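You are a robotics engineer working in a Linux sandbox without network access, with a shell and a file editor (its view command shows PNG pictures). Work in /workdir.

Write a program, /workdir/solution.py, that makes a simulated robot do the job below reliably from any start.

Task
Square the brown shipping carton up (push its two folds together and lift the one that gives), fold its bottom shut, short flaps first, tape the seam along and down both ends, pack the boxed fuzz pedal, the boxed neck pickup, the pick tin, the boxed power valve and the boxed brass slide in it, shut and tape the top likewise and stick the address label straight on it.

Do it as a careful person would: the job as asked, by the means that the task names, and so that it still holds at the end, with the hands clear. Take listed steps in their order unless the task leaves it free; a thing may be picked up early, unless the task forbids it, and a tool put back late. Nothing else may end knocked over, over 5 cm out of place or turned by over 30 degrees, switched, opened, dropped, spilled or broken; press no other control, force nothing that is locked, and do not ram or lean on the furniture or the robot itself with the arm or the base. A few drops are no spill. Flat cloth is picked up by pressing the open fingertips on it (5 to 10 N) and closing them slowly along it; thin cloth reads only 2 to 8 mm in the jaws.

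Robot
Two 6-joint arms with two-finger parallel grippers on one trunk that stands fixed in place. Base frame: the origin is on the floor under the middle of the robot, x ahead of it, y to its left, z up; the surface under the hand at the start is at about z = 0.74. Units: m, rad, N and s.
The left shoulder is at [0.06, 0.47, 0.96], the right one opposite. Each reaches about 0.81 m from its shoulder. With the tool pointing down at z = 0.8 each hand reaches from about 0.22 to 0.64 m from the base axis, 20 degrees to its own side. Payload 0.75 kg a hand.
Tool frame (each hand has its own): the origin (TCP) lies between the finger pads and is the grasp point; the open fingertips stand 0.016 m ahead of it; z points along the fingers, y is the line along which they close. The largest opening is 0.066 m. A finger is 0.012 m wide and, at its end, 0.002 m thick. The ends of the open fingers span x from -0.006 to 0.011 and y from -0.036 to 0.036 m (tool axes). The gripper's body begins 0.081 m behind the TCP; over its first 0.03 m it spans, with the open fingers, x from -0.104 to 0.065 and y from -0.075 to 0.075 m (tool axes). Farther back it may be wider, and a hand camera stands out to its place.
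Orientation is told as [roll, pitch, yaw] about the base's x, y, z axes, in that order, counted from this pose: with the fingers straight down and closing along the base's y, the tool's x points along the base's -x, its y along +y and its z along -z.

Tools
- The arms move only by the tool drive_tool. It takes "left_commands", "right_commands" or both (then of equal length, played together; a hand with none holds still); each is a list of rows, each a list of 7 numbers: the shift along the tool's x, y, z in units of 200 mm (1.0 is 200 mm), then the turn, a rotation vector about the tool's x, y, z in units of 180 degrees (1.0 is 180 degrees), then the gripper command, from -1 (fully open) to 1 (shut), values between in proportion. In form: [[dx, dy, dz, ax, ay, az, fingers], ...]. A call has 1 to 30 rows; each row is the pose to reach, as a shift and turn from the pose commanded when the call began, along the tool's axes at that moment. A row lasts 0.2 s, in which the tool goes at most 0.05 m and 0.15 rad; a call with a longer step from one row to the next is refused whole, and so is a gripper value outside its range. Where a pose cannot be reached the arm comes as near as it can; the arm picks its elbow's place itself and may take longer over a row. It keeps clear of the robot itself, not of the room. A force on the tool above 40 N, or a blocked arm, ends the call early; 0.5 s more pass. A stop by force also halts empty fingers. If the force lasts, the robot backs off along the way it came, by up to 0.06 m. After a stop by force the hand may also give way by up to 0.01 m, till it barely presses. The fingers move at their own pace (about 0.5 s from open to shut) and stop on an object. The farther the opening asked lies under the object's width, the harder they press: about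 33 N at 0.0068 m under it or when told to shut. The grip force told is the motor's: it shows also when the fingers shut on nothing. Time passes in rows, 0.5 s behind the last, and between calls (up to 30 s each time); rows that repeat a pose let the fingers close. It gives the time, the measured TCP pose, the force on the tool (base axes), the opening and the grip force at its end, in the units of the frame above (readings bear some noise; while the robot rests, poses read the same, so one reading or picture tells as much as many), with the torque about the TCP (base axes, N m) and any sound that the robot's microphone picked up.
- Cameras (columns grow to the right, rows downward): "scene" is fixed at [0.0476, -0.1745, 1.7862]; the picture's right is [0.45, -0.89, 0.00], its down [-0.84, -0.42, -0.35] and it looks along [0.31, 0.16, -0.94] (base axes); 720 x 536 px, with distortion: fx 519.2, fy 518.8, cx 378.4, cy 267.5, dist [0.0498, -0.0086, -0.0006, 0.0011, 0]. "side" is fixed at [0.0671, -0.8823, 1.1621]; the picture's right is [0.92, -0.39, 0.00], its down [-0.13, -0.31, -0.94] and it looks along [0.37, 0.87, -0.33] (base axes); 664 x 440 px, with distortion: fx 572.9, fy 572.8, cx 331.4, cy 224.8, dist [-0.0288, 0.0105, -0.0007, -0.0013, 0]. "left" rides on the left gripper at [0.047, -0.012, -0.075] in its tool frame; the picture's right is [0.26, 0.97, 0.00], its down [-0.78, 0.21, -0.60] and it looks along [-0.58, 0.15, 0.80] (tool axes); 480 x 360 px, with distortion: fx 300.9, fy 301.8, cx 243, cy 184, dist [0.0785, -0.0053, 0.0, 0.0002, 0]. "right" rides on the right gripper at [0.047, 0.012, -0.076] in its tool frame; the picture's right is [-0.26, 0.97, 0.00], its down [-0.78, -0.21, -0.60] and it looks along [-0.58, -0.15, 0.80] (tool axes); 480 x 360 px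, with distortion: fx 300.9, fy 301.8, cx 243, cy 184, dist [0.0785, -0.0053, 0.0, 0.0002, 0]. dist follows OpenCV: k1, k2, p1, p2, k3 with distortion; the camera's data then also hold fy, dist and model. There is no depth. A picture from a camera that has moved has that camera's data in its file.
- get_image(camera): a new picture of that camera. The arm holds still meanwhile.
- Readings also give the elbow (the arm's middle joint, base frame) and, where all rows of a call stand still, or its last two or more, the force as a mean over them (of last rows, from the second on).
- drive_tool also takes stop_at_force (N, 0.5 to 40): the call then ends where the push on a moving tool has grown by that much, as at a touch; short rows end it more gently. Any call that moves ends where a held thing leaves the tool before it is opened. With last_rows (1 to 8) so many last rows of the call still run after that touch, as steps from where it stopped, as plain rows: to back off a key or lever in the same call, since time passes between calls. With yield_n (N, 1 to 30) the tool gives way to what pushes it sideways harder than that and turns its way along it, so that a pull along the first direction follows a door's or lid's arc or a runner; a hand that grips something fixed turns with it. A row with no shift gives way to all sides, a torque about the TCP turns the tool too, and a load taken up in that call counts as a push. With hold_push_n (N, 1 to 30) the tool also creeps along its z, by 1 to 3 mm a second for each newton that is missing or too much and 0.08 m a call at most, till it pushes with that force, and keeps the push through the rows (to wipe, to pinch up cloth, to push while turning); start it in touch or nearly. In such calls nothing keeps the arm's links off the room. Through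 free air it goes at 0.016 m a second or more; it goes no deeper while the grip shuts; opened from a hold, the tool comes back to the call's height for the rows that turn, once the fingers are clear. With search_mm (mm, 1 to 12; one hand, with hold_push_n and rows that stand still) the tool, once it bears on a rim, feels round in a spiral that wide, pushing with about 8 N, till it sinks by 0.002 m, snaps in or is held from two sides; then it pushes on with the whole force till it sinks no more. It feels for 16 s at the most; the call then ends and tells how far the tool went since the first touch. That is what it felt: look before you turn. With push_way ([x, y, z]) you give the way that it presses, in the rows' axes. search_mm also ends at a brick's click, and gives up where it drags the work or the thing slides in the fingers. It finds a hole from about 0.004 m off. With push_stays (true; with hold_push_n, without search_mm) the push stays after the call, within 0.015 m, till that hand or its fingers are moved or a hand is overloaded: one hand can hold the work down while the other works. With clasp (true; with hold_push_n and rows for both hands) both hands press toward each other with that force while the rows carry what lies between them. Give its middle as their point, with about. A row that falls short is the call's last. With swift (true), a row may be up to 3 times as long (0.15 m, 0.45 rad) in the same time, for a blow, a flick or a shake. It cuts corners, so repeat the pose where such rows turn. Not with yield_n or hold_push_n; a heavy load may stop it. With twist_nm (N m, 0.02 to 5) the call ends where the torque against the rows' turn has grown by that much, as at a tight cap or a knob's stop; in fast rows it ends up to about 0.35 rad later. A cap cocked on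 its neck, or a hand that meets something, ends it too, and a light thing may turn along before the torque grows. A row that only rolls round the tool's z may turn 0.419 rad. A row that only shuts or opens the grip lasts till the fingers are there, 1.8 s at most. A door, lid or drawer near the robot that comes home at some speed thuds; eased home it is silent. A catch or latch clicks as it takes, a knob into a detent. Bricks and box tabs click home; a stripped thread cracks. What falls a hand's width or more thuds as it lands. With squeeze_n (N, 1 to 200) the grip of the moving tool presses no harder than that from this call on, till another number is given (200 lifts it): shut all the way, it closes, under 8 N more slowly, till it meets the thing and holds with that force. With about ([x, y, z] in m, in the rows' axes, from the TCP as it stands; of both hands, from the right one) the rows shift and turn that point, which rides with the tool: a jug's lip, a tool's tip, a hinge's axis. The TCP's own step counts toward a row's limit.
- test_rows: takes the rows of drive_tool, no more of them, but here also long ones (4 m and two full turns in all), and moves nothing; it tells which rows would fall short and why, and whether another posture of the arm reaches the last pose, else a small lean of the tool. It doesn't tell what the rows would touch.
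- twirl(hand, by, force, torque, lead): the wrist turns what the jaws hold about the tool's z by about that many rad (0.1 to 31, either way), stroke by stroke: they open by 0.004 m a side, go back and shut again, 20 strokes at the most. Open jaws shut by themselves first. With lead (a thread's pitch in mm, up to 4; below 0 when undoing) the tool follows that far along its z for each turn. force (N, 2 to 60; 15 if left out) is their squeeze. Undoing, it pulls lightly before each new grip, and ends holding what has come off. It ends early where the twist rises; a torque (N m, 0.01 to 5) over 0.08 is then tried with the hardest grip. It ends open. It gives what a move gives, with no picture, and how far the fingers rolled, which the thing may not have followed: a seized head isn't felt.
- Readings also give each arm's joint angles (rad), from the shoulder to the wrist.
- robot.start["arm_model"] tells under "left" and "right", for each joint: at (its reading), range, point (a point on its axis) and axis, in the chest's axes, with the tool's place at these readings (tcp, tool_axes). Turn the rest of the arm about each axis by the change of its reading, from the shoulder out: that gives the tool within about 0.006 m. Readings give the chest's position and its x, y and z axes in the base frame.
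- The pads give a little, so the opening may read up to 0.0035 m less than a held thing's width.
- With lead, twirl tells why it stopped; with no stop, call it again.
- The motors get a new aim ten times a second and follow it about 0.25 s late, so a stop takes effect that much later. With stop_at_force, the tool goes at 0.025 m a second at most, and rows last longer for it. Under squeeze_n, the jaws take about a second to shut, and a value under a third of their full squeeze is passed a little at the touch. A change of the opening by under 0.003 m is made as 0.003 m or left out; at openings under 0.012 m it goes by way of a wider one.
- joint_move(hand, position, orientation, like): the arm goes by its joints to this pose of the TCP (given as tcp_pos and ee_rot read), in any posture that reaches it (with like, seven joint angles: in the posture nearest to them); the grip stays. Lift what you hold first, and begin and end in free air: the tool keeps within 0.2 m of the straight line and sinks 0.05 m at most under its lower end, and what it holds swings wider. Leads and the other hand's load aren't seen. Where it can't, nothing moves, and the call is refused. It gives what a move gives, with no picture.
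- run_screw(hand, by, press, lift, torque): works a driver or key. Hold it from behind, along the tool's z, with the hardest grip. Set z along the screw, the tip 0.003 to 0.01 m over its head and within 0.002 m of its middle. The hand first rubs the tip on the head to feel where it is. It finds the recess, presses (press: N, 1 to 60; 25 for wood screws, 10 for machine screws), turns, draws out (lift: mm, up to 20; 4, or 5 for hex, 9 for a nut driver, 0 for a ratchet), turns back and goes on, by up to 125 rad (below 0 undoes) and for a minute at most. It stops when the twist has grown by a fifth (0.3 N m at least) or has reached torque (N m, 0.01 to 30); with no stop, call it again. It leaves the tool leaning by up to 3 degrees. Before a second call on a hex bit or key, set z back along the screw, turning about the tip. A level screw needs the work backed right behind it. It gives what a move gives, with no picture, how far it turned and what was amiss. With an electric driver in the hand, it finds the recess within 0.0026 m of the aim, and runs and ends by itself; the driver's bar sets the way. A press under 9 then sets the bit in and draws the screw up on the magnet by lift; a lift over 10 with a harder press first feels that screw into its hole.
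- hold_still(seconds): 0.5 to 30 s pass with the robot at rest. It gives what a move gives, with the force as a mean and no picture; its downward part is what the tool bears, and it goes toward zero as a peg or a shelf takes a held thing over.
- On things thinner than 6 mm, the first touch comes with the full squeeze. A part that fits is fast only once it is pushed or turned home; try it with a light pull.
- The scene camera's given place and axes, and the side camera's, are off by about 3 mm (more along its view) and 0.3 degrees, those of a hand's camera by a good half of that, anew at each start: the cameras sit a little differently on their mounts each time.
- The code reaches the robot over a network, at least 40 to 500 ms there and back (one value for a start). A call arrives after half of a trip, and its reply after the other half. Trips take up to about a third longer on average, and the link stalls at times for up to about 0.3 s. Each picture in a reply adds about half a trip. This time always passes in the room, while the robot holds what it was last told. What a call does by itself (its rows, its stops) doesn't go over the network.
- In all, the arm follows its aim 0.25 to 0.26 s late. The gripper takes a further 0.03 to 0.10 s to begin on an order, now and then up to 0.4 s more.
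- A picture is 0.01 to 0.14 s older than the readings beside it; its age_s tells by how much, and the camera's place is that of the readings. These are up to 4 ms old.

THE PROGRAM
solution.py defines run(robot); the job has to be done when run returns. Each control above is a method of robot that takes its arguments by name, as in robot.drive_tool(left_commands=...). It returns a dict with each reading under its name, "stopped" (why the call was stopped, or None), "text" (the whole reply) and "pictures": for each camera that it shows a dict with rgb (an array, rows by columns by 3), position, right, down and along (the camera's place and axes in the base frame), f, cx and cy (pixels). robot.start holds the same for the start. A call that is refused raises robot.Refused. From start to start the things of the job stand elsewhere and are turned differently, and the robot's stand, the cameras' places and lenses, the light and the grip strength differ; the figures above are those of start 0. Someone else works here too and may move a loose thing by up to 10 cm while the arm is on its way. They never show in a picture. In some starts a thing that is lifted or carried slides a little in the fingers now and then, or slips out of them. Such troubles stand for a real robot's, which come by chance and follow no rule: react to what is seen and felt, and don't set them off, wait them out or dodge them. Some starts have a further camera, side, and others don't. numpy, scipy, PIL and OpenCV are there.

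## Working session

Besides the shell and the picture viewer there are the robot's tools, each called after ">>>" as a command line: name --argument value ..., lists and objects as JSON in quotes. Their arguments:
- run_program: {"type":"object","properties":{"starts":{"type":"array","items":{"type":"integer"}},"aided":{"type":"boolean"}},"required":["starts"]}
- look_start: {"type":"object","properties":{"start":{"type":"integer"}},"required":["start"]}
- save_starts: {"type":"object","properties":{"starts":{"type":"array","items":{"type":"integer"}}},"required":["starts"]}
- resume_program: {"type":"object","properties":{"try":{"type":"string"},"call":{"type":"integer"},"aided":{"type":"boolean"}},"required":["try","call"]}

Start 0 reads:
time_s: 0.0
left_tcp_pos: [0.3088, 0.3378, 1.071]
left_ee_rot: [0.009, 0.016, -0.004]
left_ft_force: [0.5, 0.6, 0.3]
left_ft_torque: [0.0, 0.02, 0.05]
left_finger_gap: 0.0659
left_grasp_force: 0.1
left_joint angles: [0.489, -0.243, 0.0, 1.796, 0.0, 1.607, 0.485]
left_elbow: [0.0471, 0.477, 1.2663]
right_tcp_pos: [0.3943, -0.4687, 1.034]
right_ee_rot: [-0.001, 0.019, 0.0]
right_ft_force: [-0.3, 0.3, 0.5]
right_ft_torque: [-0.02, -0.05, -0.04]
right_finger_gap: 0.0659
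right_grasp_force: 0.1
right_joint angles: [0.005, -0.065, 0.0, 1.735, -0.002, 1.492, 0.005]
right_elbow: [0.1001, -0.47, 1.263]
chest position: [-0.0001, -0.0001, 0.9599]
chest axes: [[1.0, 0.0, 0.0], [0.0, 1.0, 0.0], [0.0, 0.0, 1.0]]
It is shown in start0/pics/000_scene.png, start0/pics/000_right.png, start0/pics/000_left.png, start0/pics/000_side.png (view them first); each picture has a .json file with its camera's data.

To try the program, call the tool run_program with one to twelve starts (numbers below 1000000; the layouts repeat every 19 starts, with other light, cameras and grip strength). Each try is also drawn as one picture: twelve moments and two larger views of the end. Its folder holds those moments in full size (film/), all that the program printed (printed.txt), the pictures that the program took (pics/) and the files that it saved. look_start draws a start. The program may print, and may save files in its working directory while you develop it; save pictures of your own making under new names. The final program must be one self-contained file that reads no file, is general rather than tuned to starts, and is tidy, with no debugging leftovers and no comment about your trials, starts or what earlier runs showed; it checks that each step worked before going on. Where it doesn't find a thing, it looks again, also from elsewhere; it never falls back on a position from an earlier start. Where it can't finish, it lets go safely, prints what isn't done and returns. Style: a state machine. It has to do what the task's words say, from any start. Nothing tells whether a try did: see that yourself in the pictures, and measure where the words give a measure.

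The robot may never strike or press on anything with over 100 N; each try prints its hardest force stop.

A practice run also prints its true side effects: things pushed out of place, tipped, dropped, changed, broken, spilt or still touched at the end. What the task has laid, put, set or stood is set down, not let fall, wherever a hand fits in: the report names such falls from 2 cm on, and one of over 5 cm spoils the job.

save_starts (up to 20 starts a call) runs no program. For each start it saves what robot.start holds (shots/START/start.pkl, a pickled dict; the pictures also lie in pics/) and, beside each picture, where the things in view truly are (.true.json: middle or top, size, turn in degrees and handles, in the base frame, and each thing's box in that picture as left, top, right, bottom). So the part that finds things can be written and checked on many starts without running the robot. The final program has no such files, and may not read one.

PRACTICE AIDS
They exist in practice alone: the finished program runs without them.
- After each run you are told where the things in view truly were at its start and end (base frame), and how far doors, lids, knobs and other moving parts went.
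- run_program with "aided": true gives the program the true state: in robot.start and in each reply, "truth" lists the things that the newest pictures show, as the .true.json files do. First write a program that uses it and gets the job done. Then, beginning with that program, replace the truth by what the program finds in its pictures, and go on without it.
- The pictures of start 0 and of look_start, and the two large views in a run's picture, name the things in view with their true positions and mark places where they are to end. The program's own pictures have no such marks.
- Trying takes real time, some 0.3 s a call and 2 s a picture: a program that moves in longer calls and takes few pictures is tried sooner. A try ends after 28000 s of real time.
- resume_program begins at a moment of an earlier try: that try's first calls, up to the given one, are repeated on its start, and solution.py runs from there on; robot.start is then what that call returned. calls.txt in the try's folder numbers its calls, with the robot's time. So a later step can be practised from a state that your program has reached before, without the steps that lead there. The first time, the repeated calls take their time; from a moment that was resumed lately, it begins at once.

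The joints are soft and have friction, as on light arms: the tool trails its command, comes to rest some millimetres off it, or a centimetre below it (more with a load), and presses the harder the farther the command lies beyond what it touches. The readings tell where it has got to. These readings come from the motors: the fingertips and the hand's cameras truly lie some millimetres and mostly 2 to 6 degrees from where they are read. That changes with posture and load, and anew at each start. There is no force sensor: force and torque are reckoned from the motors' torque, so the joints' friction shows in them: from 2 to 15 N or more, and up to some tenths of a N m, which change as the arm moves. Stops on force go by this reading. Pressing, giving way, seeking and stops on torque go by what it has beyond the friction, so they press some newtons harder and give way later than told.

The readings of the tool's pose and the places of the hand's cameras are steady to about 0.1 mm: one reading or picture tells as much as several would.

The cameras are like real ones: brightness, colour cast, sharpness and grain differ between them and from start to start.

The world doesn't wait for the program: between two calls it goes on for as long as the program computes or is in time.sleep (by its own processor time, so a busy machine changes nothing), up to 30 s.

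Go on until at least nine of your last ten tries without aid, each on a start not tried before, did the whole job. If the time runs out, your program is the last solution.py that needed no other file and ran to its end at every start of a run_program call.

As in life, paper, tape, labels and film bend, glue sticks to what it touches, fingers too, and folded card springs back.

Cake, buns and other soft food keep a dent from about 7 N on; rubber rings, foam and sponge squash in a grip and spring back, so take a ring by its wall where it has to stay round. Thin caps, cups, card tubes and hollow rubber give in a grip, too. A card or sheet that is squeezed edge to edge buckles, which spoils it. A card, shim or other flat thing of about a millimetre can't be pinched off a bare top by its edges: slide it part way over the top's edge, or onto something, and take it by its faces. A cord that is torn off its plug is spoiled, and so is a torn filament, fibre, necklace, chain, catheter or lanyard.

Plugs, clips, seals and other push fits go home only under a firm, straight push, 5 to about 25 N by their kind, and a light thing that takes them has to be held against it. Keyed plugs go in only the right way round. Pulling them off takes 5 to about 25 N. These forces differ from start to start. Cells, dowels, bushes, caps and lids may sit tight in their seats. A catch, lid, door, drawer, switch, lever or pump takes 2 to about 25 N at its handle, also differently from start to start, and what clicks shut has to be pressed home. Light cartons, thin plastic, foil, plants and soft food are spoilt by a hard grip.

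```bash
cd /workdir; ls -laR . | head -60; nproc; free -g; python3 -V; for f in start0/pics/*.json; do echo $f; cat $f; echo; done
```

```text
.:
total 16
drwxr-xr-x  4 agent agent 4096 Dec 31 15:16 .
drwxr-xr-x 22 root  root  4096 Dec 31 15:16 ..
drwxr-xr-x  2 agent agent 4096 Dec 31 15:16 pics
drwxr-xr-x  3 agent agent 4096 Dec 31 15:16 start0

./pics:
total 8
drwxr-xr-x 2 agent agent 4096 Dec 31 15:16 .
drwxr-xr-x 4 agent agent 4096 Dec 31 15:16 ..

./start0:
total 12
drwxr-xr-x 3 agent agent 4096 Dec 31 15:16 .
drwxr-xr-x 4 agent agent 4096 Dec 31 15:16 ..
drwxr-xr-x 2 agent agent 4096 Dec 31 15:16 pics

./start0/pics:
total 1528
drwxr-xr-x 2 agent agent   4096 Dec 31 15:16 .
drwxr-xr-x 3 agent agent   4096 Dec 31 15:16 ..
-rw-r--r-- 1 agent agent    270 Jan  1  1970 000_left.json
-rw-r--r-- 1 agent agent 295849 Jan  1  1970 000_left.png
-rw-r--r-- 1 agent agent    275 Jan  1  1970 000_right.json
-rw-r--r-- 1 agent agent 216147 Jan  1  1970 000_right.png
-rw-r--r-- 1 agent agent    276 Jan  1  1970 000_scene.json
-rw-r--r-- 1 agent agent 580989 Jan  1  1970 000_scene.png
-rw-r--r-- 1 agent agent    279 Jan  1  1970 000_side.json
-rw-r--r-- 1 agent agent 441169 Jan  1  1970 000_side.png
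2
               total        used        free      shared  buff/cache   available
Mem:               3           0           3           0           0           3
Swap:              0           0           0
Python 3.13.15
start0/pics/000_left.json
{"position": [0.262, 0.3256, 1.147], "right": [-0.2522, 0.9676, 0.0132], "down": [0.786, 0.1969, 0.5862], "along": [0.5646, 0.1581, -0.8101], "f": 300.9, "cx": 243.0, "cy": 184.0, "fy": 301.8, "dist": [0.0785, -0.0053, 0.0, 0.0002, 0], "model": "radial", "age_s": 0.048}
start0/pics/000_right.json
{"position": [0.3489, -0.4556, 1.1111], "right": [0.257, 0.9664, -0.0064], "down": [0.7873, -0.2056, 0.5813], "along": [0.5604, -0.1544, -0.8137], "f": 300.9, "cx": 243.0, "cy": 184.0, "fy": 301.8, "dist": [0.0785, -0.0053, 0.0, 0.0002, 0], "model": "radial", "age_s": 0.021}
start0/pics/000_scene.json
{"position": [0.0476, -0.1745, 1.7862], "right": [0.4514, -0.8923, 0.0], "down": [-0.8361, -0.423, -0.3493], "along": [0.3117, 0.1577, -0.937], "f": 519.2, "cx": 378.4, "cy": 267.5, "fy": 518.8, "dist": [0.0498, -0.0086, -0.0006, 0.0011, 0], "model": "radial", "age_s": 0.038}
start0/pics/000_side.json
{"position": [0.0671, -0.8823, 1.1621], "right": [0.9212, -0.3891, 0.0], "down": [-0.1298, -0.3073, -0.9427], "along": [0.3668, 0.8684, -0.3336], "f": 572.9, "cx": 331.4, "cy": 224.8, "fy": 572.8, "dist": [-0.0288, 0.0105, -0.0007, -0.0013, 0], "model": "radial", "age_s": 0.032}
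```

View /workdir/start0/pics/000_scene.png

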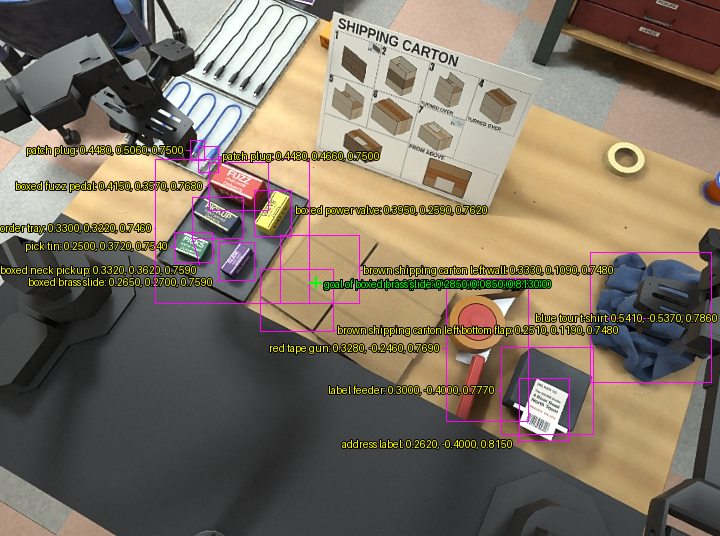

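View /workdir/start0/pics/000_side.png

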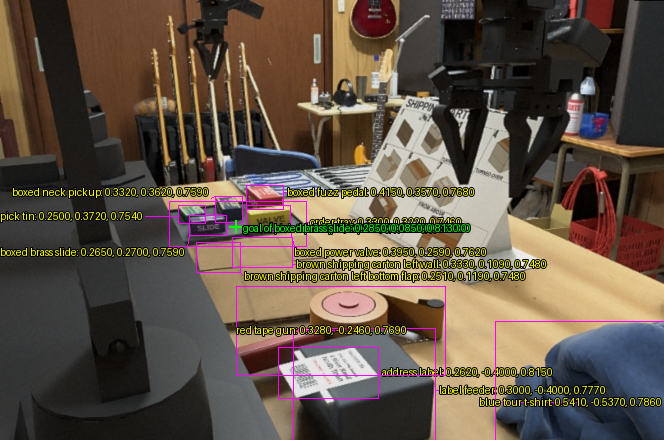

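View /workdir/start0/pics/000_left.png

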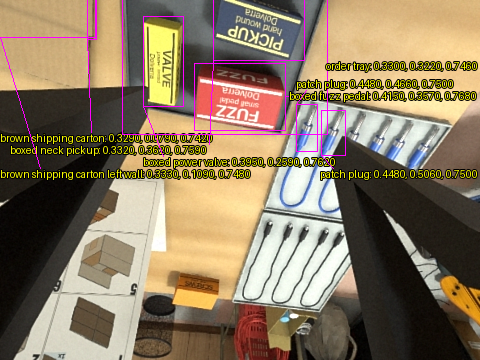

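View /workdir/start0/pics/000_right.png

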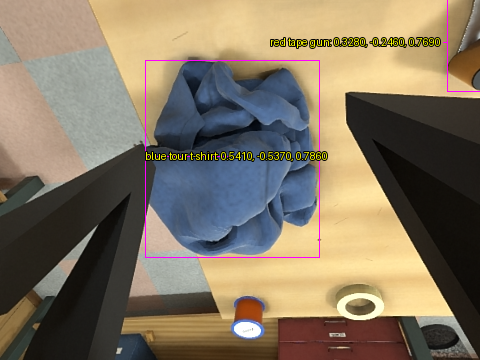

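>>> save_starts --starts '[0,1,2,3,4,5,6,7,8,9,10,11,12,13,14,15,16,17,18]'

```text
shots/0: start.pkl, pics/000_scene.true.json, pics/000_right.true.json, pics/000_left.true.json, pics/000_side.true.json
shots/1: start.pkl, pics/000_scene.true.json, pics/000_right.true.json, pics/000_left.true.json, pics/000_side.true.json
shots/2: start.pkl, pics/000_scene.true.json, pics/000_right.true.json, pics/000_left.true.json, pics/000_side.true.json
shots/3: start.pkl, pics/000_scene.true.json, pics/000_right.true.json, pics/000_left.true.json, pics/000_side.true.json
shots/4: start.pkl, pics/000_scene.true.json, pics/000_right.true.json, pics/000_left.true.json, pics/000_side.true.json
shots/5: start.pkl, pics/000_scene.true.json, pics/000_right.true.json, pics/000_left.true.json, pics/000_side.true.json
shots/6: start.pkl, pics/000_scene.true.json, pics/000_right.true.json, pics/000_left.true.json, pics/000_side.true.json
shots/7: start.pkl, pics/000_scene.true.json, pics/000_right.true.json, pics/000_left.true.json, pics/000_side.true.json
shots/8: start.pkl, pics/000_scene.true.json, pics/000_right.true.json, pics/000_left.true.json, pics/000_side.true.json
shots/9: start.pkl, pics/000_scene.true.json, pics/000_right.true.json, pics/000_left.true.json, pics/000_side.true.json
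shots/10: start.pkl, pics/000_scene.true.json, pics/000_right.true.json, pics/000_left.true.json, pics/000_side.true.json
shots/11: start.pkl, pics/000_scene.true.json, pics/000_right.true.json, pics/000_left.true.json, pics/000_side.true.json
shots/12: start.pkl, pics/000_scene.true.json, pics/000_right.true.json, pics/000_left.true.json, pics/000_side.true.json
shots/13: start.pkl, pics/000_scene.true.json, pics/000_right.true.json, pics/000_left.true.json, pics/000_side.true.json
shots/14: start.pkl, pics/000_scene.true.json, pics/000_right.true.json, pics/000_left.true.json, pics/000_side.true.json
shots/15: start.pkl, pics/000_scene.true.json, pics/000_right.true.json, pics/000_left.true.json, pics/000_side.true.json
shots/16: start.pkl, pics/000_scene.true.json, pics/000_right.true.json, pics/000_left.true.json, pics/000_side.true.json
shots/17: start.pkl, pics/000_scene.true.json, pics/000_right.true.json, pics/000_left.true.json, pics/000_side.true.json
shots/18: start.pkl, pics/000_scene.true.json, pics/000_right.true.json, pics/000_left.true.json, pics/000_side.true.json
```

```bash
cd /workdir; ls -la shots/0 shots/0/pics; for c in scene side left right; do echo $c; cat shots/0/pics/000_$c.true.json; echo; done; python3 -c "
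import pickle
d=pickle.load(open('shots/0/start.pkl','rb'))
for k,v in d.items():
    if k=='pictures':
        for c,p in v.items(): print(c,{a:(b.shape if a=='rgb' else b) for a,b in p.items()})
    else: print(k,repr(v))
"; pip list 2>/dev/null
```

```text
shots/0:
total 3020
drwxr-xr-x  3 agent agent    4096 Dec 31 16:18 .
drwxr-xr-x 21 agent agent    4096 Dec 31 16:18 ..
drwxr-xr-x  2 agent agent    4096 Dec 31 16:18 pics
-rw-r--r--  1 agent agent 3076509 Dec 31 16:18 start.pkl

shots/0/pics:
total 1536
drwxr-xr-x 2 agent agent   4096 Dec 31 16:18 .
drwxr-xr-x 3 agent agent   4096 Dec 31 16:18 ..
-rw-r--r-- 1 agent agent    270 Jan  1  1970 000_left.json
-rw-r--r-- 1 agent agent 292753 Jan  1  1970 000_left.png
-rw-r--r-- 1 agent agent   2903 Jan  1  1970 000_left.true.json
-rw-r--r-- 1 agent agent    275 Jan  1  1970 000_right.json
-rw-r--r-- 1 agent agent 224128 Jan  1  1970 000_right.png
-rw-r--r-- 1 agent agent   2738 Jan  1  1970 000_right.true.json
-rw-r--r-- 1 agent agent    276 Jan  1  1970 000_scene.json
-rw-r--r-- 1 agent agent 570981 Jan  1  1970 000_scene.png
-rw-r--r-- 1 agent agent   3089 Jan  1  1970 000_scene.true.json
-rw-r--r-- 1 agent agent    279 Jan  1  1970 000_side.json
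-rw-r--r-- 1 agent agent 434583 Jan  1  1970 000_side.png
-rw-r--r-- 1 agent agent   3031 Jan  1  1970 000_side.true.json
scene
{"time_s": 0.0, "things": [{"name": "brown shipping carton", "centre": [0.329, 0.079, 0.742], "size": [0.2, 0.101, 0.004], "yaw": -97.0, "tilt": 0, "foot_top_z": [0.74, 0.743]}, {"name": "boxed fuzz pedal", "centre": [0.415, 0.357, 0.768], "size": [0.105, 0.054, 0.048], "yaw": -88.0, "tilt": 0, "foot_top_z": [0.744, 0.792], "box": [209, 162, 268, 210]}, {"name": "brown shipping carton inside", "top": [0.285, 0.085, 0.813], "size": [0.188, 0.128], "yaw": -97.0}, {"name": "boxed neck pickup", "centre": [0.332, 0.362, 0.759], "size": [0.092, 0.044, 0.03], "yaw": -93.0, "tilt": 0, "foot_top_z": [0.744, 0.774], "box": [192, 197, 243, 238]}, {"name": "pick tin", "centre": [0.25, 0.372, 0.754], "size": [0.062, 0.046, 0.02], "yaw": -85.0, "tilt": 0, "foot_top_z": [0.744, 0.764], "box": [174, 232, 212, 262]}, {"name": "boxed power valve", "centre": [0.395, 0.259, 0.762], "size": [0.088, 0.036, 0.036], "yaw": 1.0, "tilt": 0, "foot_top_z": [0.744, 0.78], "box": [254, 190, 291, 236]}, {"name": "boxed brass slide", "centre": [0.265, 0.27, 0.759], "size": [0.07, 0.03, 0.03], "yaw": -4.0, "tilt": 0, "foot_top_z": [0.744, 0.774], "box": [219, 242, 254, 280]}, {"name": "address label", "centre": [0.262, -0.4, 0.815], "size": [0.06, 0.09, 0.0], "yaw": -90.0, "tilt": 0, "foot_top_z": [0.814, 0.816], "box": [519, 378, 569, 441]}, {"name": "label feeder", "centre": [0.3, -0.4, 0.777], "size": [0.12, 0.118, 0.075], "yaw": -90.0, "tilt": 0, "foot_top_z": [0.74, 0.815], "box": [501, 347, 593, 434]}, {"name": "blue tour t-shirt", "centre": [0.541, -0.537, 0.786], "corners": [[0.643, -0.441, 0.755], [0.446, -0.456, 0.745], [0.424, -0.582, 0.75], [0.627, -0.623, 0.808]],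 "top_z": 0.881, "own_corners": [[0.584, -0.438, 0.742], [0.565, -0.47, 0.741], [0.502, -0.44, 0.771], [0.515, -0.441, 0.744]], "lies_open": 0.12, "neck": [0.52, -0.595, 0.819], "box": [590, 252, 711, 382]}, {"name": "order tray", "centre": [0.33, 0.322, 0.746], "size": [0.22, 0.27, 0.012], "yaw": -90.0, "tilt": 0, "foot_top_z": [0.74, 0.752], "box": [155, 159, 309, 303]}, {"name": "red tape gun", "centre": [0.328, -0.246, 0.769], "size": [0.307, 0.125, 0.058], "yaw": 6.0, "tilt": 0, "foot_top_z": [0.74, 0.798], "handles": [[0.237, -0.274, 0.769]], "box": [446, 278, 528, 421]}, {"name": "patch plug", "centre": [0.448, 0.466, 0.75], "size": [0.013, 0.013, 0.074], "yaw": -90.0, "tilt": 90, "foot_top_z": [0.744, 0.757], "box": [198, 146, 218, 172]}, {"name": "patch plug", "centre": [0.448, 0.506, 0.75], "size": [0.013, 0.013, 0.074], "yaw": -90.0, "tilt": 90, "foot_top_z": [0.744, 0.757], "box": [190, 140, 204, 160]}, {"name": "brown shipping carton left bottom flap", "centre": [0.251, 0.119, 0.748], "handles": [[0.222, 0.1, 0.749]], "moves": "turns", "axis": [-0.12, -0.99, 0.03], "pivot": [0.287, 0.115, 0.748], "now": 0.0, "shut_open": [90.0, 0.0], "box": [260, 269, 333, 331]}, {"name": "brown shipping carton left wall", "centre": [0.333, 0.109, 0.748], "moves": "turns", "axis": [-0.99, 0.12, 0.0], "pivot": [0.325, 0.04, 0.749], "now": 2.0, "shut_open": [90.0, 0.0], "box": [280, 235, 359, 303]}]}
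side
{"time_s": 0.0, "things": [{"name": "brown shipping carton", "centre": [0.329, 0.079, 0.742], "size": [0.2, 0.101, 0.004], "yaw": -97.0, "tilt": 0, "foot_top_z": [0.74, 0.743]}, {"name": "boxed fuzz pedal", "centre": [0.415, 0.357, 0.768], "size": [0.105, 0.054, 0.048], "yaw": -88.0, "tilt": 0, "foot_top_z": [0.744, 0.792], "box": [246, 185, 283, 209]}, {"name": "brown shipping carton inside", "top": [0.285, 0.085, 0.813], "size": [0.188, 0.128], "yaw": -97.0}, {"name": "boxed neck pickup", "centre": [0.332, 0.362, 0.759], "size": [0.092, 0.044, 0.03], "yaw": -93.0, "tilt": 0, "foot_top_z": [0.744, 0.774], "box": [215, 196, 242, 222]}, {"name": "pick tin", "centre": [0.25, 0.372, 0.754], "size": [0.062, 0.046, 0.02], "yaw": -85.0, "tilt": 0, "foot_top_z": [0.744, 0.764], "box": [178, 205, 205, 223]}, {"name": "boxed power valve", "centre": [0.395, 0.259, 0.762], "size": [0.088, 0.036, 0.036], "yaw": 1.0, "tilt": 0, "foot_top_z": [0.744, 0.78], "box": [246, 205, 290, 231]}, {"name": "boxed brass slide", "centre": [0.265, 0.27, 0.759], "size": [0.07, 0.03, 0.03], "yaw": -4.0, "tilt": 0, "foot_top_z": [0.744, 0.774], "box": [189, 215, 226, 235]}, {"name": "address label", "centre": [0.262, -0.4, 0.815], "size": [0.06, 0.09, 0.0], "yaw": -90.0, "tilt": 0, "foot_top_z": [0.814, 0.816], "box": [278, 347, 378, 398]}, {"name": "label feeder", "centre": [0.3, -0.4, 0.777], "size": [0.12, 0.118, 0.075], "yaw": -90.0, "tilt": 0, "foot_top_z": [0.74, 0.815], "box": [293, 328, 435, 451]}, {"name": "blue tour t-shirt", "centre": [0.541, -0.537, 0.786], "corners": [[0.643, -0.441, 0.755], [0.446, -0.456, 0.745], [0.424, -0.582, 0.75], [0.627, -0.623, 0.808]], "top_z": 0.881, "own_corners": [[0.584, -0.438, 0.742], [0.565, -0.47, 0.741], [0.502, -0.44, 0.771], [0.515, -0.441, 0.744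]], "lies_open": 0.12, "neck": [0.52, -0.595, 0.819], "box": [495, 321, 670, 450]}, {"name": "order tray", "centre": [0.33, 0.322, 0.746], "size": [0.22, 0.27, 0.012], "yaw": -90.0, "tilt": 0, "foot_top_z": [0.74, 0.752], "box": [169, 201, 306, 246]}, {"name": "red tape gun", "centre": [0.328, -0.246, 0.769], "size": [0.307, 0.125, 0.058], "yaw": 6.0, "tilt": 0, "foot_top_z": [0.74, 0.798], "handles": [[0.237, -0.274, 0.769]], "box": [236, 286, 445, 375]}, {"name": "patch plug", "centre": [0.448, 0.466, 0.75], "size": [0.013, 0.013, 0.074], "yaw": -90.0, "tilt": 90, "foot_top_z": [0.744, 0.757]}, {"name": "patch plug", "centre": [0.448, 0.506, 0.75], "size": [0.013, 0.013, 0.074], "yaw": -90.0, "tilt": 90, "foot_top_z": [0.744, 0.757]}, {"name": "brown shipping carton left bottom flap", "centre": [0.251, 0.119, 0.748], "handles": [[0.222, 0.1, 0.749]], "moves": "turns", "axis": [-0.12, -0.99, 0.03], "pivot": [0.287, 0.115, 0.748], "now": 0.0, "shut_open": [90.0, 0.0], "box": [196, 242, 240, 272]}, {"name": "brown shipping carton left wall", "centre": [0.333, 0.109, 0.748], "moves": "turns", "axis": [-0.99, 0.12, 0.0], "pivot": [0.325, 0.04, 0.749], "now": 2.0, "shut_open": [90.0, 0.0], "box": [232, 237, 292, 267]}]}
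left
{"time_s": 0.0, "things": [{"name": "brown shipping carton", "centre": [0.329, 0.079, 0.742], "size": [0.2, 0.101, 0.004], "yaw": -97.0, "tilt": 0, "foot_top_z": [0.74, 0.743], "box": [87, -4, 96, 39]}, {"name": "boxed fuzz pedal", "centre": [0.415, 0.357, 0.768], "size": [0.105, 0.054, 0.048], "yaw": -88.0, "tilt": 0, "foot_top_z": [0.744, 0.792], "box": [194, 63, 285, 130]}, {"name": "brown shipping carton inside", "top": [0.285, 0.085, 0.813], "size": [0.188, 0.128], "yaw": -97.0}, {"name": "boxed neck pickup", "centre": [0.332, 0.362, 0.759], "size": [0.092, 0.044, 0.03], "yaw": -93.0, "tilt": 0, "foot_top_z": [0.744, 0.774], "box": [213, -1, 304, 60]}, {"name": "pick tin", "centre": [0.25, 0.372, 0.754], "size": [0.062, 0.046, 0.02], "yaw": -85.0, "tilt": 0, "foot_top_z": [0.744, 0.764]}, {"name": "boxed power valve", "centre": [0.395, 0.259, 0.762], "size": [0.088, 0.036, 0.036], "yaw": 1.0, "tilt": 0, "foot_top_z": [0.744, 0.78], "box": [143, 16, 183, 106]}, {"name": "boxed brass slide", "centre": [0.265, 0.27, 0.759], "size": [0.07, 0.03, 0.03], "yaw": -4.0, "tilt": 0, "foot_top_z": [0.744, 0.774]}, {"name": "address label", "centre": [0.262, -0.4, 0.815], "size": [0.06, 0.09, 0.0], "yaw": -90.0, "tilt": 0, "foot_top_z": [0.814, 0.816]}, {"name": "label feeder", "centre": [0.3, -0.4, 0.777], "size": [0.12, 0.118, 0.075], "yaw": -90.0, "tilt": 0, "foot_top_z": [0.74, 0.815]}, {"name": "blue tour t-shirt", "centre": [0.541, -0.537, 0.786], "corners": [[0.643, -0.441, 0.755], [0.446, -0.456, 0.745], [0.424, -0.582, 0.75], [0.627, -0.623, 0.808]], "top_z": 0.881, "own_corners": [[0.584, -0.438, 0.742], [0.565, -0.47, 0.741], [0.502, -0.44, 0.771], [0.515, -0.441, 0.744]], "lies_open": 0.12, "neck": [0.52, -0.595, 0.819]}, {"name": "order tray", "centre": [0.33,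 0.322, 0.746], "size": [0.22, 0.27, 0.012], "yaw": -90.0, "tilt": 0, "foot_top_z": [0.74, 0.752], "box": [122, -3, 327, 134]}, {"name": "red tape gun", "centre": [0.328, -0.246, 0.769], "size": [0.307, 0.125, 0.058], "yaw": 6.0, "tilt": 0, "foot_top_z": [0.74, 0.798], "handles": [[0.237, -0.274, 0.769]]}, {"name": "patch plug", "centre": [0.448, 0.466, 0.75], "size": [0.013, 0.013, 0.074], "yaw": -90.0, "tilt": 90, "foot_top_z": [0.744, 0.757], "box": [296, 104, 317, 151]}, {"name": "patch plug", "centre": [0.448, 0.506, 0.75], "size": [0.013, 0.013, 0.074], "yaw": -90.0, "tilt": 90, "foot_top_z": [0.744, 0.757], "box": [321, 110, 345, 155]}, {"name": "brown shipping carton left bottom flap", "centre": [0.251, 0.119, 0.748], "handles": [[0.222, 0.1, 0.749]], "moves": "turns", "axis": [-0.12, -0.99, 0.03], "pivot": [0.287, 0.115, 0.748], "now": 0.0, "shut_open": [90.0, 0.0]}, {"name": "brown shipping carton left wall", "centre": [0.333, 0.109, 0.748], "moves": "turns", "axis": [-0.99, 0.12, 0.0], "pivot": [0.325, 0.04, 0.749], "now": 2.0, "shut_open": [90.0, 0.0], "box": [-15, -9, 95, 37]}]}
right
{"time_s": 0.0, "things": [{"name": "brown shipping carton", "centre": [0.329, 0.079, 0.742], "size": [0.2, 0.101, 0.004], "yaw": -97.0, "tilt": 0, "foot_top_z": [0.74, 0.743]}, {"name": "boxed fuzz pedal", "centre": [0.415, 0.357, 0.768], "size": [0.105, 0.054, 0.048], "yaw": -88.0, "tilt": 0, "foot_top_z": [0.744, 0.792]}, {"name": "brown shipping carton inside", "top": [0.285, 0.085, 0.813], "size": [0.188, 0.128], "yaw": -97.0}, {"name": "boxed neck pickup", "centre": [0.332, 0.362, 0.759], "size": [0.092, 0.044, 0.03], "yaw": -93.0, "tilt": 0, "foot_top_z": [0.744, 0.774]}, {"name": "pick tin", "centre": [0.25, 0.372, 0.754], "size": [0.062, 0.046, 0.02], "yaw": -85.0, "tilt":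 0, "foot_top_z": [0.744, 0.764]}, {"name": "boxed power valve", "centre": [0.395, 0.259, 0.762], "size": [0.088, 0.036, 0.036], "yaw": 1.0, "tilt": 0, "foot_top_z": [0.744, 0.78]}, {"name": "boxed brass slide", "centre": [0.265, 0.27, 0.759], "size": [0.07, 0.03, 0.03], "yaw": -4.0, "tilt": 0, "foot_top_z": [0.744, 0.774]}, {"name": "address label", "centre": [0.262, -0.4, 0.815], "size": [0.06, 0.09, 0.0], "yaw": -90.0, "tilt": 0, "foot_top_z": [0.814, 0.816]}, {"name": "label feeder", "centre": [0.3, -0.4, 0.777], "size": [0.12, 0.118, 0.075], "yaw": -90.0, "tilt": 0, "foot_top_z": [0.74, 0.815]}, {"name": "blue tour t-shirt", "centre": [0.541, -0.537, 0.786], "corners": [[0.643, -0.441, 0.755], [0.446, -0.456, 0.745], [0.424, -0.582, 0.75], [0.627, -0.623, 0.808]], "top_z": 0.881, "own_corners": [[0.584, -0.438, 0.742], [0.565, -0.47, 0.741], [0.502, -0.44, 0.771], [0.515, -0.441, 0.744]], "lies_open": 0.12, "neck": [0.52, -0.595, 0.819], "box": [145, 60, 319, 257]}, {"name": "order tray", "centre": [0.33, 0.322, 0.746], "size": [0.22, 0.27, 0.012], "yaw": -90.0, "tilt": 0, "foot_top_z": [0.74, 0.752]}, {"name": "red tape gun", "centre": [0.328, -0.246, 0.769], "size": [0.307, 0.125, 0.058], "yaw": 6.0, "tilt": 0, "foot_top_z": [0.74, 0.798], "handles": [[0.237, -0.274, 0.769]], "box": [447, -9, 501, 91]}, {"name": "patch plug", "centre": [0.448, 0.466, 0.75], "size": [0.013, 0.013, 0.074], "yaw": -90.0, "tilt": 90, "foot_top_z": [0.744, 0.757]}, {"name": "patch plug", "centre": [0.448, 0.506, 0.75], "size": [0.013, 0.013, 0.074], "yaw": -90.0, "tilt": 90, "foot_top_z": [0.744, 0.757]}, {"name": "brown shipping carton left bottom flap", "centre": [0.251, 0.119, 0.748], "handles": [[0.222, 0.1, 0.749]], "moves": "turns", "axis": [-0.12, -0.99, 0.03], "pivot": [0.287,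 0.115, 0.748], "now": 0.0, "shut_open": [90.0, 0.0]}, {"name": "brown shipping carton left wall", "centre": [0.333, 0.109, 0.748], "moves": "turns", "axis": [-0.99, 0.12, 0.0], "pivot": [0.325, 0.04, 0.749], "now": 2.0, "shut_open": [90.0, 0.0]}]}
stopped None
text 'time_s: 0.0\nleft_tcp_pos: [0.3088, 0.3378, 1.071]\nleft_ee_rot: [0.009, 0.016, -0.004]\nleft_ft_force: [0.5, 0.6, 0.3]\nleft_ft_torque: [0.0, 0.02, 0.05]\nleft_finger_gap: 0.0659\nleft_grasp_force: 0.1\nleft_joint angles: [0.489, -0.243, 0.0, 1.796, 0.0, 1.607, 0.485]\nleft_elbow: [0.0471, 0.477, 1.2663]\nright_tcp_pos: [0.3943, -0.4687, 1.034]\nright_ee_rot: [-0.001, 0.019, 0.0]\nright_ft_force: [-0.3, 0.3, 0.5]\nright_ft_torque: [-0.02, -0.05, -0.04]\nright_finger_gap: 0.0659\nright_grasp_force: 0.1\nright_joint angles: [0.005, -0.065, 0.0, 1.735, -0.002, 1.492, 0.005]\nright_elbow: [0.1001, -0.47, 1.263]\nchest position: [-0.0001, -0.0001, 0.9599]\nchest axes: [[1.0, 0.0, 0.0], [0.0, 1.0, 0.0], [0.0, 0.0, 1.0]]'
time_s 0.0
left_tcp_pos [0.3088, 0.3378, 1.071]
left_ee_rot [0.009, 0.016, -0.004]
left_ft_force [0.5, 0.6, 0.3]
left_ft_torque [0.0, 0.02, 0.05]
left_finger_gap 0.0659
left_grasp_force 0.1
left_joint angles [0.489, -0.243, 0.0, 1.796, 0.0, 1.607, 0.485]
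left_elbow [0.0471, 0.477, 1.2663]
right_tcp_pos [0.3943, -0.4687, 1.034]
right_ee_rot [-0.001, 0.019, 0.0]
right_ft_force [-0.3, 0.3, 0.5]
right_ft_torque [-0.02, -0.05, -0.04]
right_finger_gap 0.0659
right_grasp_force 0.1
right_joint angles [0.005, -0.065, 0.0, 1.735, -0.002, 1.492, 0.005]
right_elbow [0.1001, -0.47, 1.263]
chest position [-0.0001, -0.0001, 0.9599]
chest axes [[1.0, 0.0, 0.0], [0.0, 1.0, 0.0], [0.0, 0.0, 1.0]]
scene {'position': array([ 0.0476, -0.1745,  1.7862]), 'right': array([ 0.4514, -0.8923,  0.    ]), 'down': array([-0.8361, -0.423 , -0.3493]), 'along': array([ 0.3117,  0.1577, -0.937 ]), 'f': 519.2, 'cx': 378.4, 'cy': 267.5, 'fy': 518.8, 'dist': array([ 0.0498, -0.0086, -0.0006,  0.0011,  0.    ]), 'model': 'radial', 'age_s': 0.038, 'rgb': (536, 720, 3)}
right {'position': array([ 0.3489, -0.4556,  1.1111]), 'right': array([ 0.257 ,  0.9664, -0.0064]), 'down': array([ 0.7873, -0.2056,  0.5813]), 'along': array([ 0.5604, -0.1544, -0.8137]), 'f': 300.9, 'cx': 243.0, 'cy': 184.0, 'fy': 301.8, 'dist': array([ 0.0785, -0.0053,  0.    ,  0.0002,  0.    ]), 'model': 'radial', 'age_s': 0.021, 'rgb': (360, 480, 3)}
left {'position': array([0.262 , 0.3256, 1.147 ]), 'right': array([-0.2522,  0.9676,  0.0132]), 'down': array([0.786 , 0.1969, 0.5862]), 'along': array([ 0.5646,  0.1581, -0.8101]), 'f': 300.9, 'cx': 243.0, 'cy': 184.0, 'fy': 301.8, 'dist': array([ 0.0785, -0.0053,  0.    ,  0.0002,  0.    ]), 'model': 'radial', 'age_s': 0.048, 'rgb': (360, 480, 3)}
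side {'position': array([ 0.0671, -0.8823,  1.1621]), 'right': array([ 0.9212, -0.3891,  0.    ]), 'down': array([-0.1298, -0.3073, -0.9427]), 'along': array([ 0.3668,  0.8684, -0.3336]), 'f': 572.9, 'cx': 331.4, 'cy': 224.8, 'fy': 572.8, 'dist': array([-0.0288,  0.0105, -0.0007, -0.0013,  0.    ]), 'model': 'radial', 'age_s': 0.032, 'rgb': (440, 664, 3)}
arm_model {'left': {'at': [0.48887, -0.2426, 0.00017, 1.79594, -0.00052, 1.60745, 0.48485], 'range': [[-3.05433, 3.05433], [-1.81514, 1.22173], [0.0, 0.0], [0.03491, 3.10669], [-3.05433, 3.05433], [-1.8326, 2.19911], [-3.05433, 3.05433]], 'point': [[0.06, 0.47, -0.0481], [0.06, 0.47, 0.0], [0.06, 0.47, 0.0], [0.0474, 0.4767, 0.3055], [0.2239, 0.3828, 0.309], [0.3122, 0.3358, 0.3108], [0.3105, 0.3368, 0.2061]], 'axis': [[0.0, 0.0, -1.0], [0.4696, 0.8829, 0.0], [0.0, 0.0, 0.0], [0.4696, 0.8829, 0.0], [-0.8827, 0.4696, -0.0175], [0.4696, 0.8829, 0.0005], [0.0167, -0.0094, 0.9998]], 'slides': [False, False, False, False, False, False, False], 'tcp': [0.309, 0.3377, 0.1111], 'tool_axes': [[-0.9999, 0.0031, 0.0159], [0.0033, 1.0, 0.0094], [-0.0159, 0.0094, -0.9998]]}, 'right': {'at': [0.00454, -0.06528, 0.00017, 1.73468, -0.00087, 1.49295, 0.00436], 'range': [[-3.05433, 3.05433], [-1.81514, 1.22173], [0.0, 0.0], [0.03491, 3.10669], [-3.05433, 3.05433], [-1.8326, 2.19911], [-3.05433, 3.05433]], 'point': [[0.06, -0.47, -0.048], [0.06, -0.47, 0.0], [0.06, -0.47, 0.0], [0.0998, -0.4698, 0.3032], [0.2989, -0.4689, 0.2836], [0.3984, -0.4684, 0.2737], [0.3962, -0.4685, 0.169]], 'axis': [[0.0, 0.0, 1.0], [-0.0046, 1.0, 0.0], [0.0, 0.0, 0.0], [-0.0046, 1.0, 0.0], [0.9951, 0.0046, -0.0984], [-0.0047, 1.0, -0.0009], [-0.0208, -0.001, -0.9998]], 'slides': [False, False, False, False, False, False, False], 'tcp': [0.3943, -0.4686, 0.074],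 'tool_axes': [[-0.9998, 0.0006, 0.02], [0.0005, 1.0, -0.001], [-0.02, -0.001, -0.9998]]}}
```

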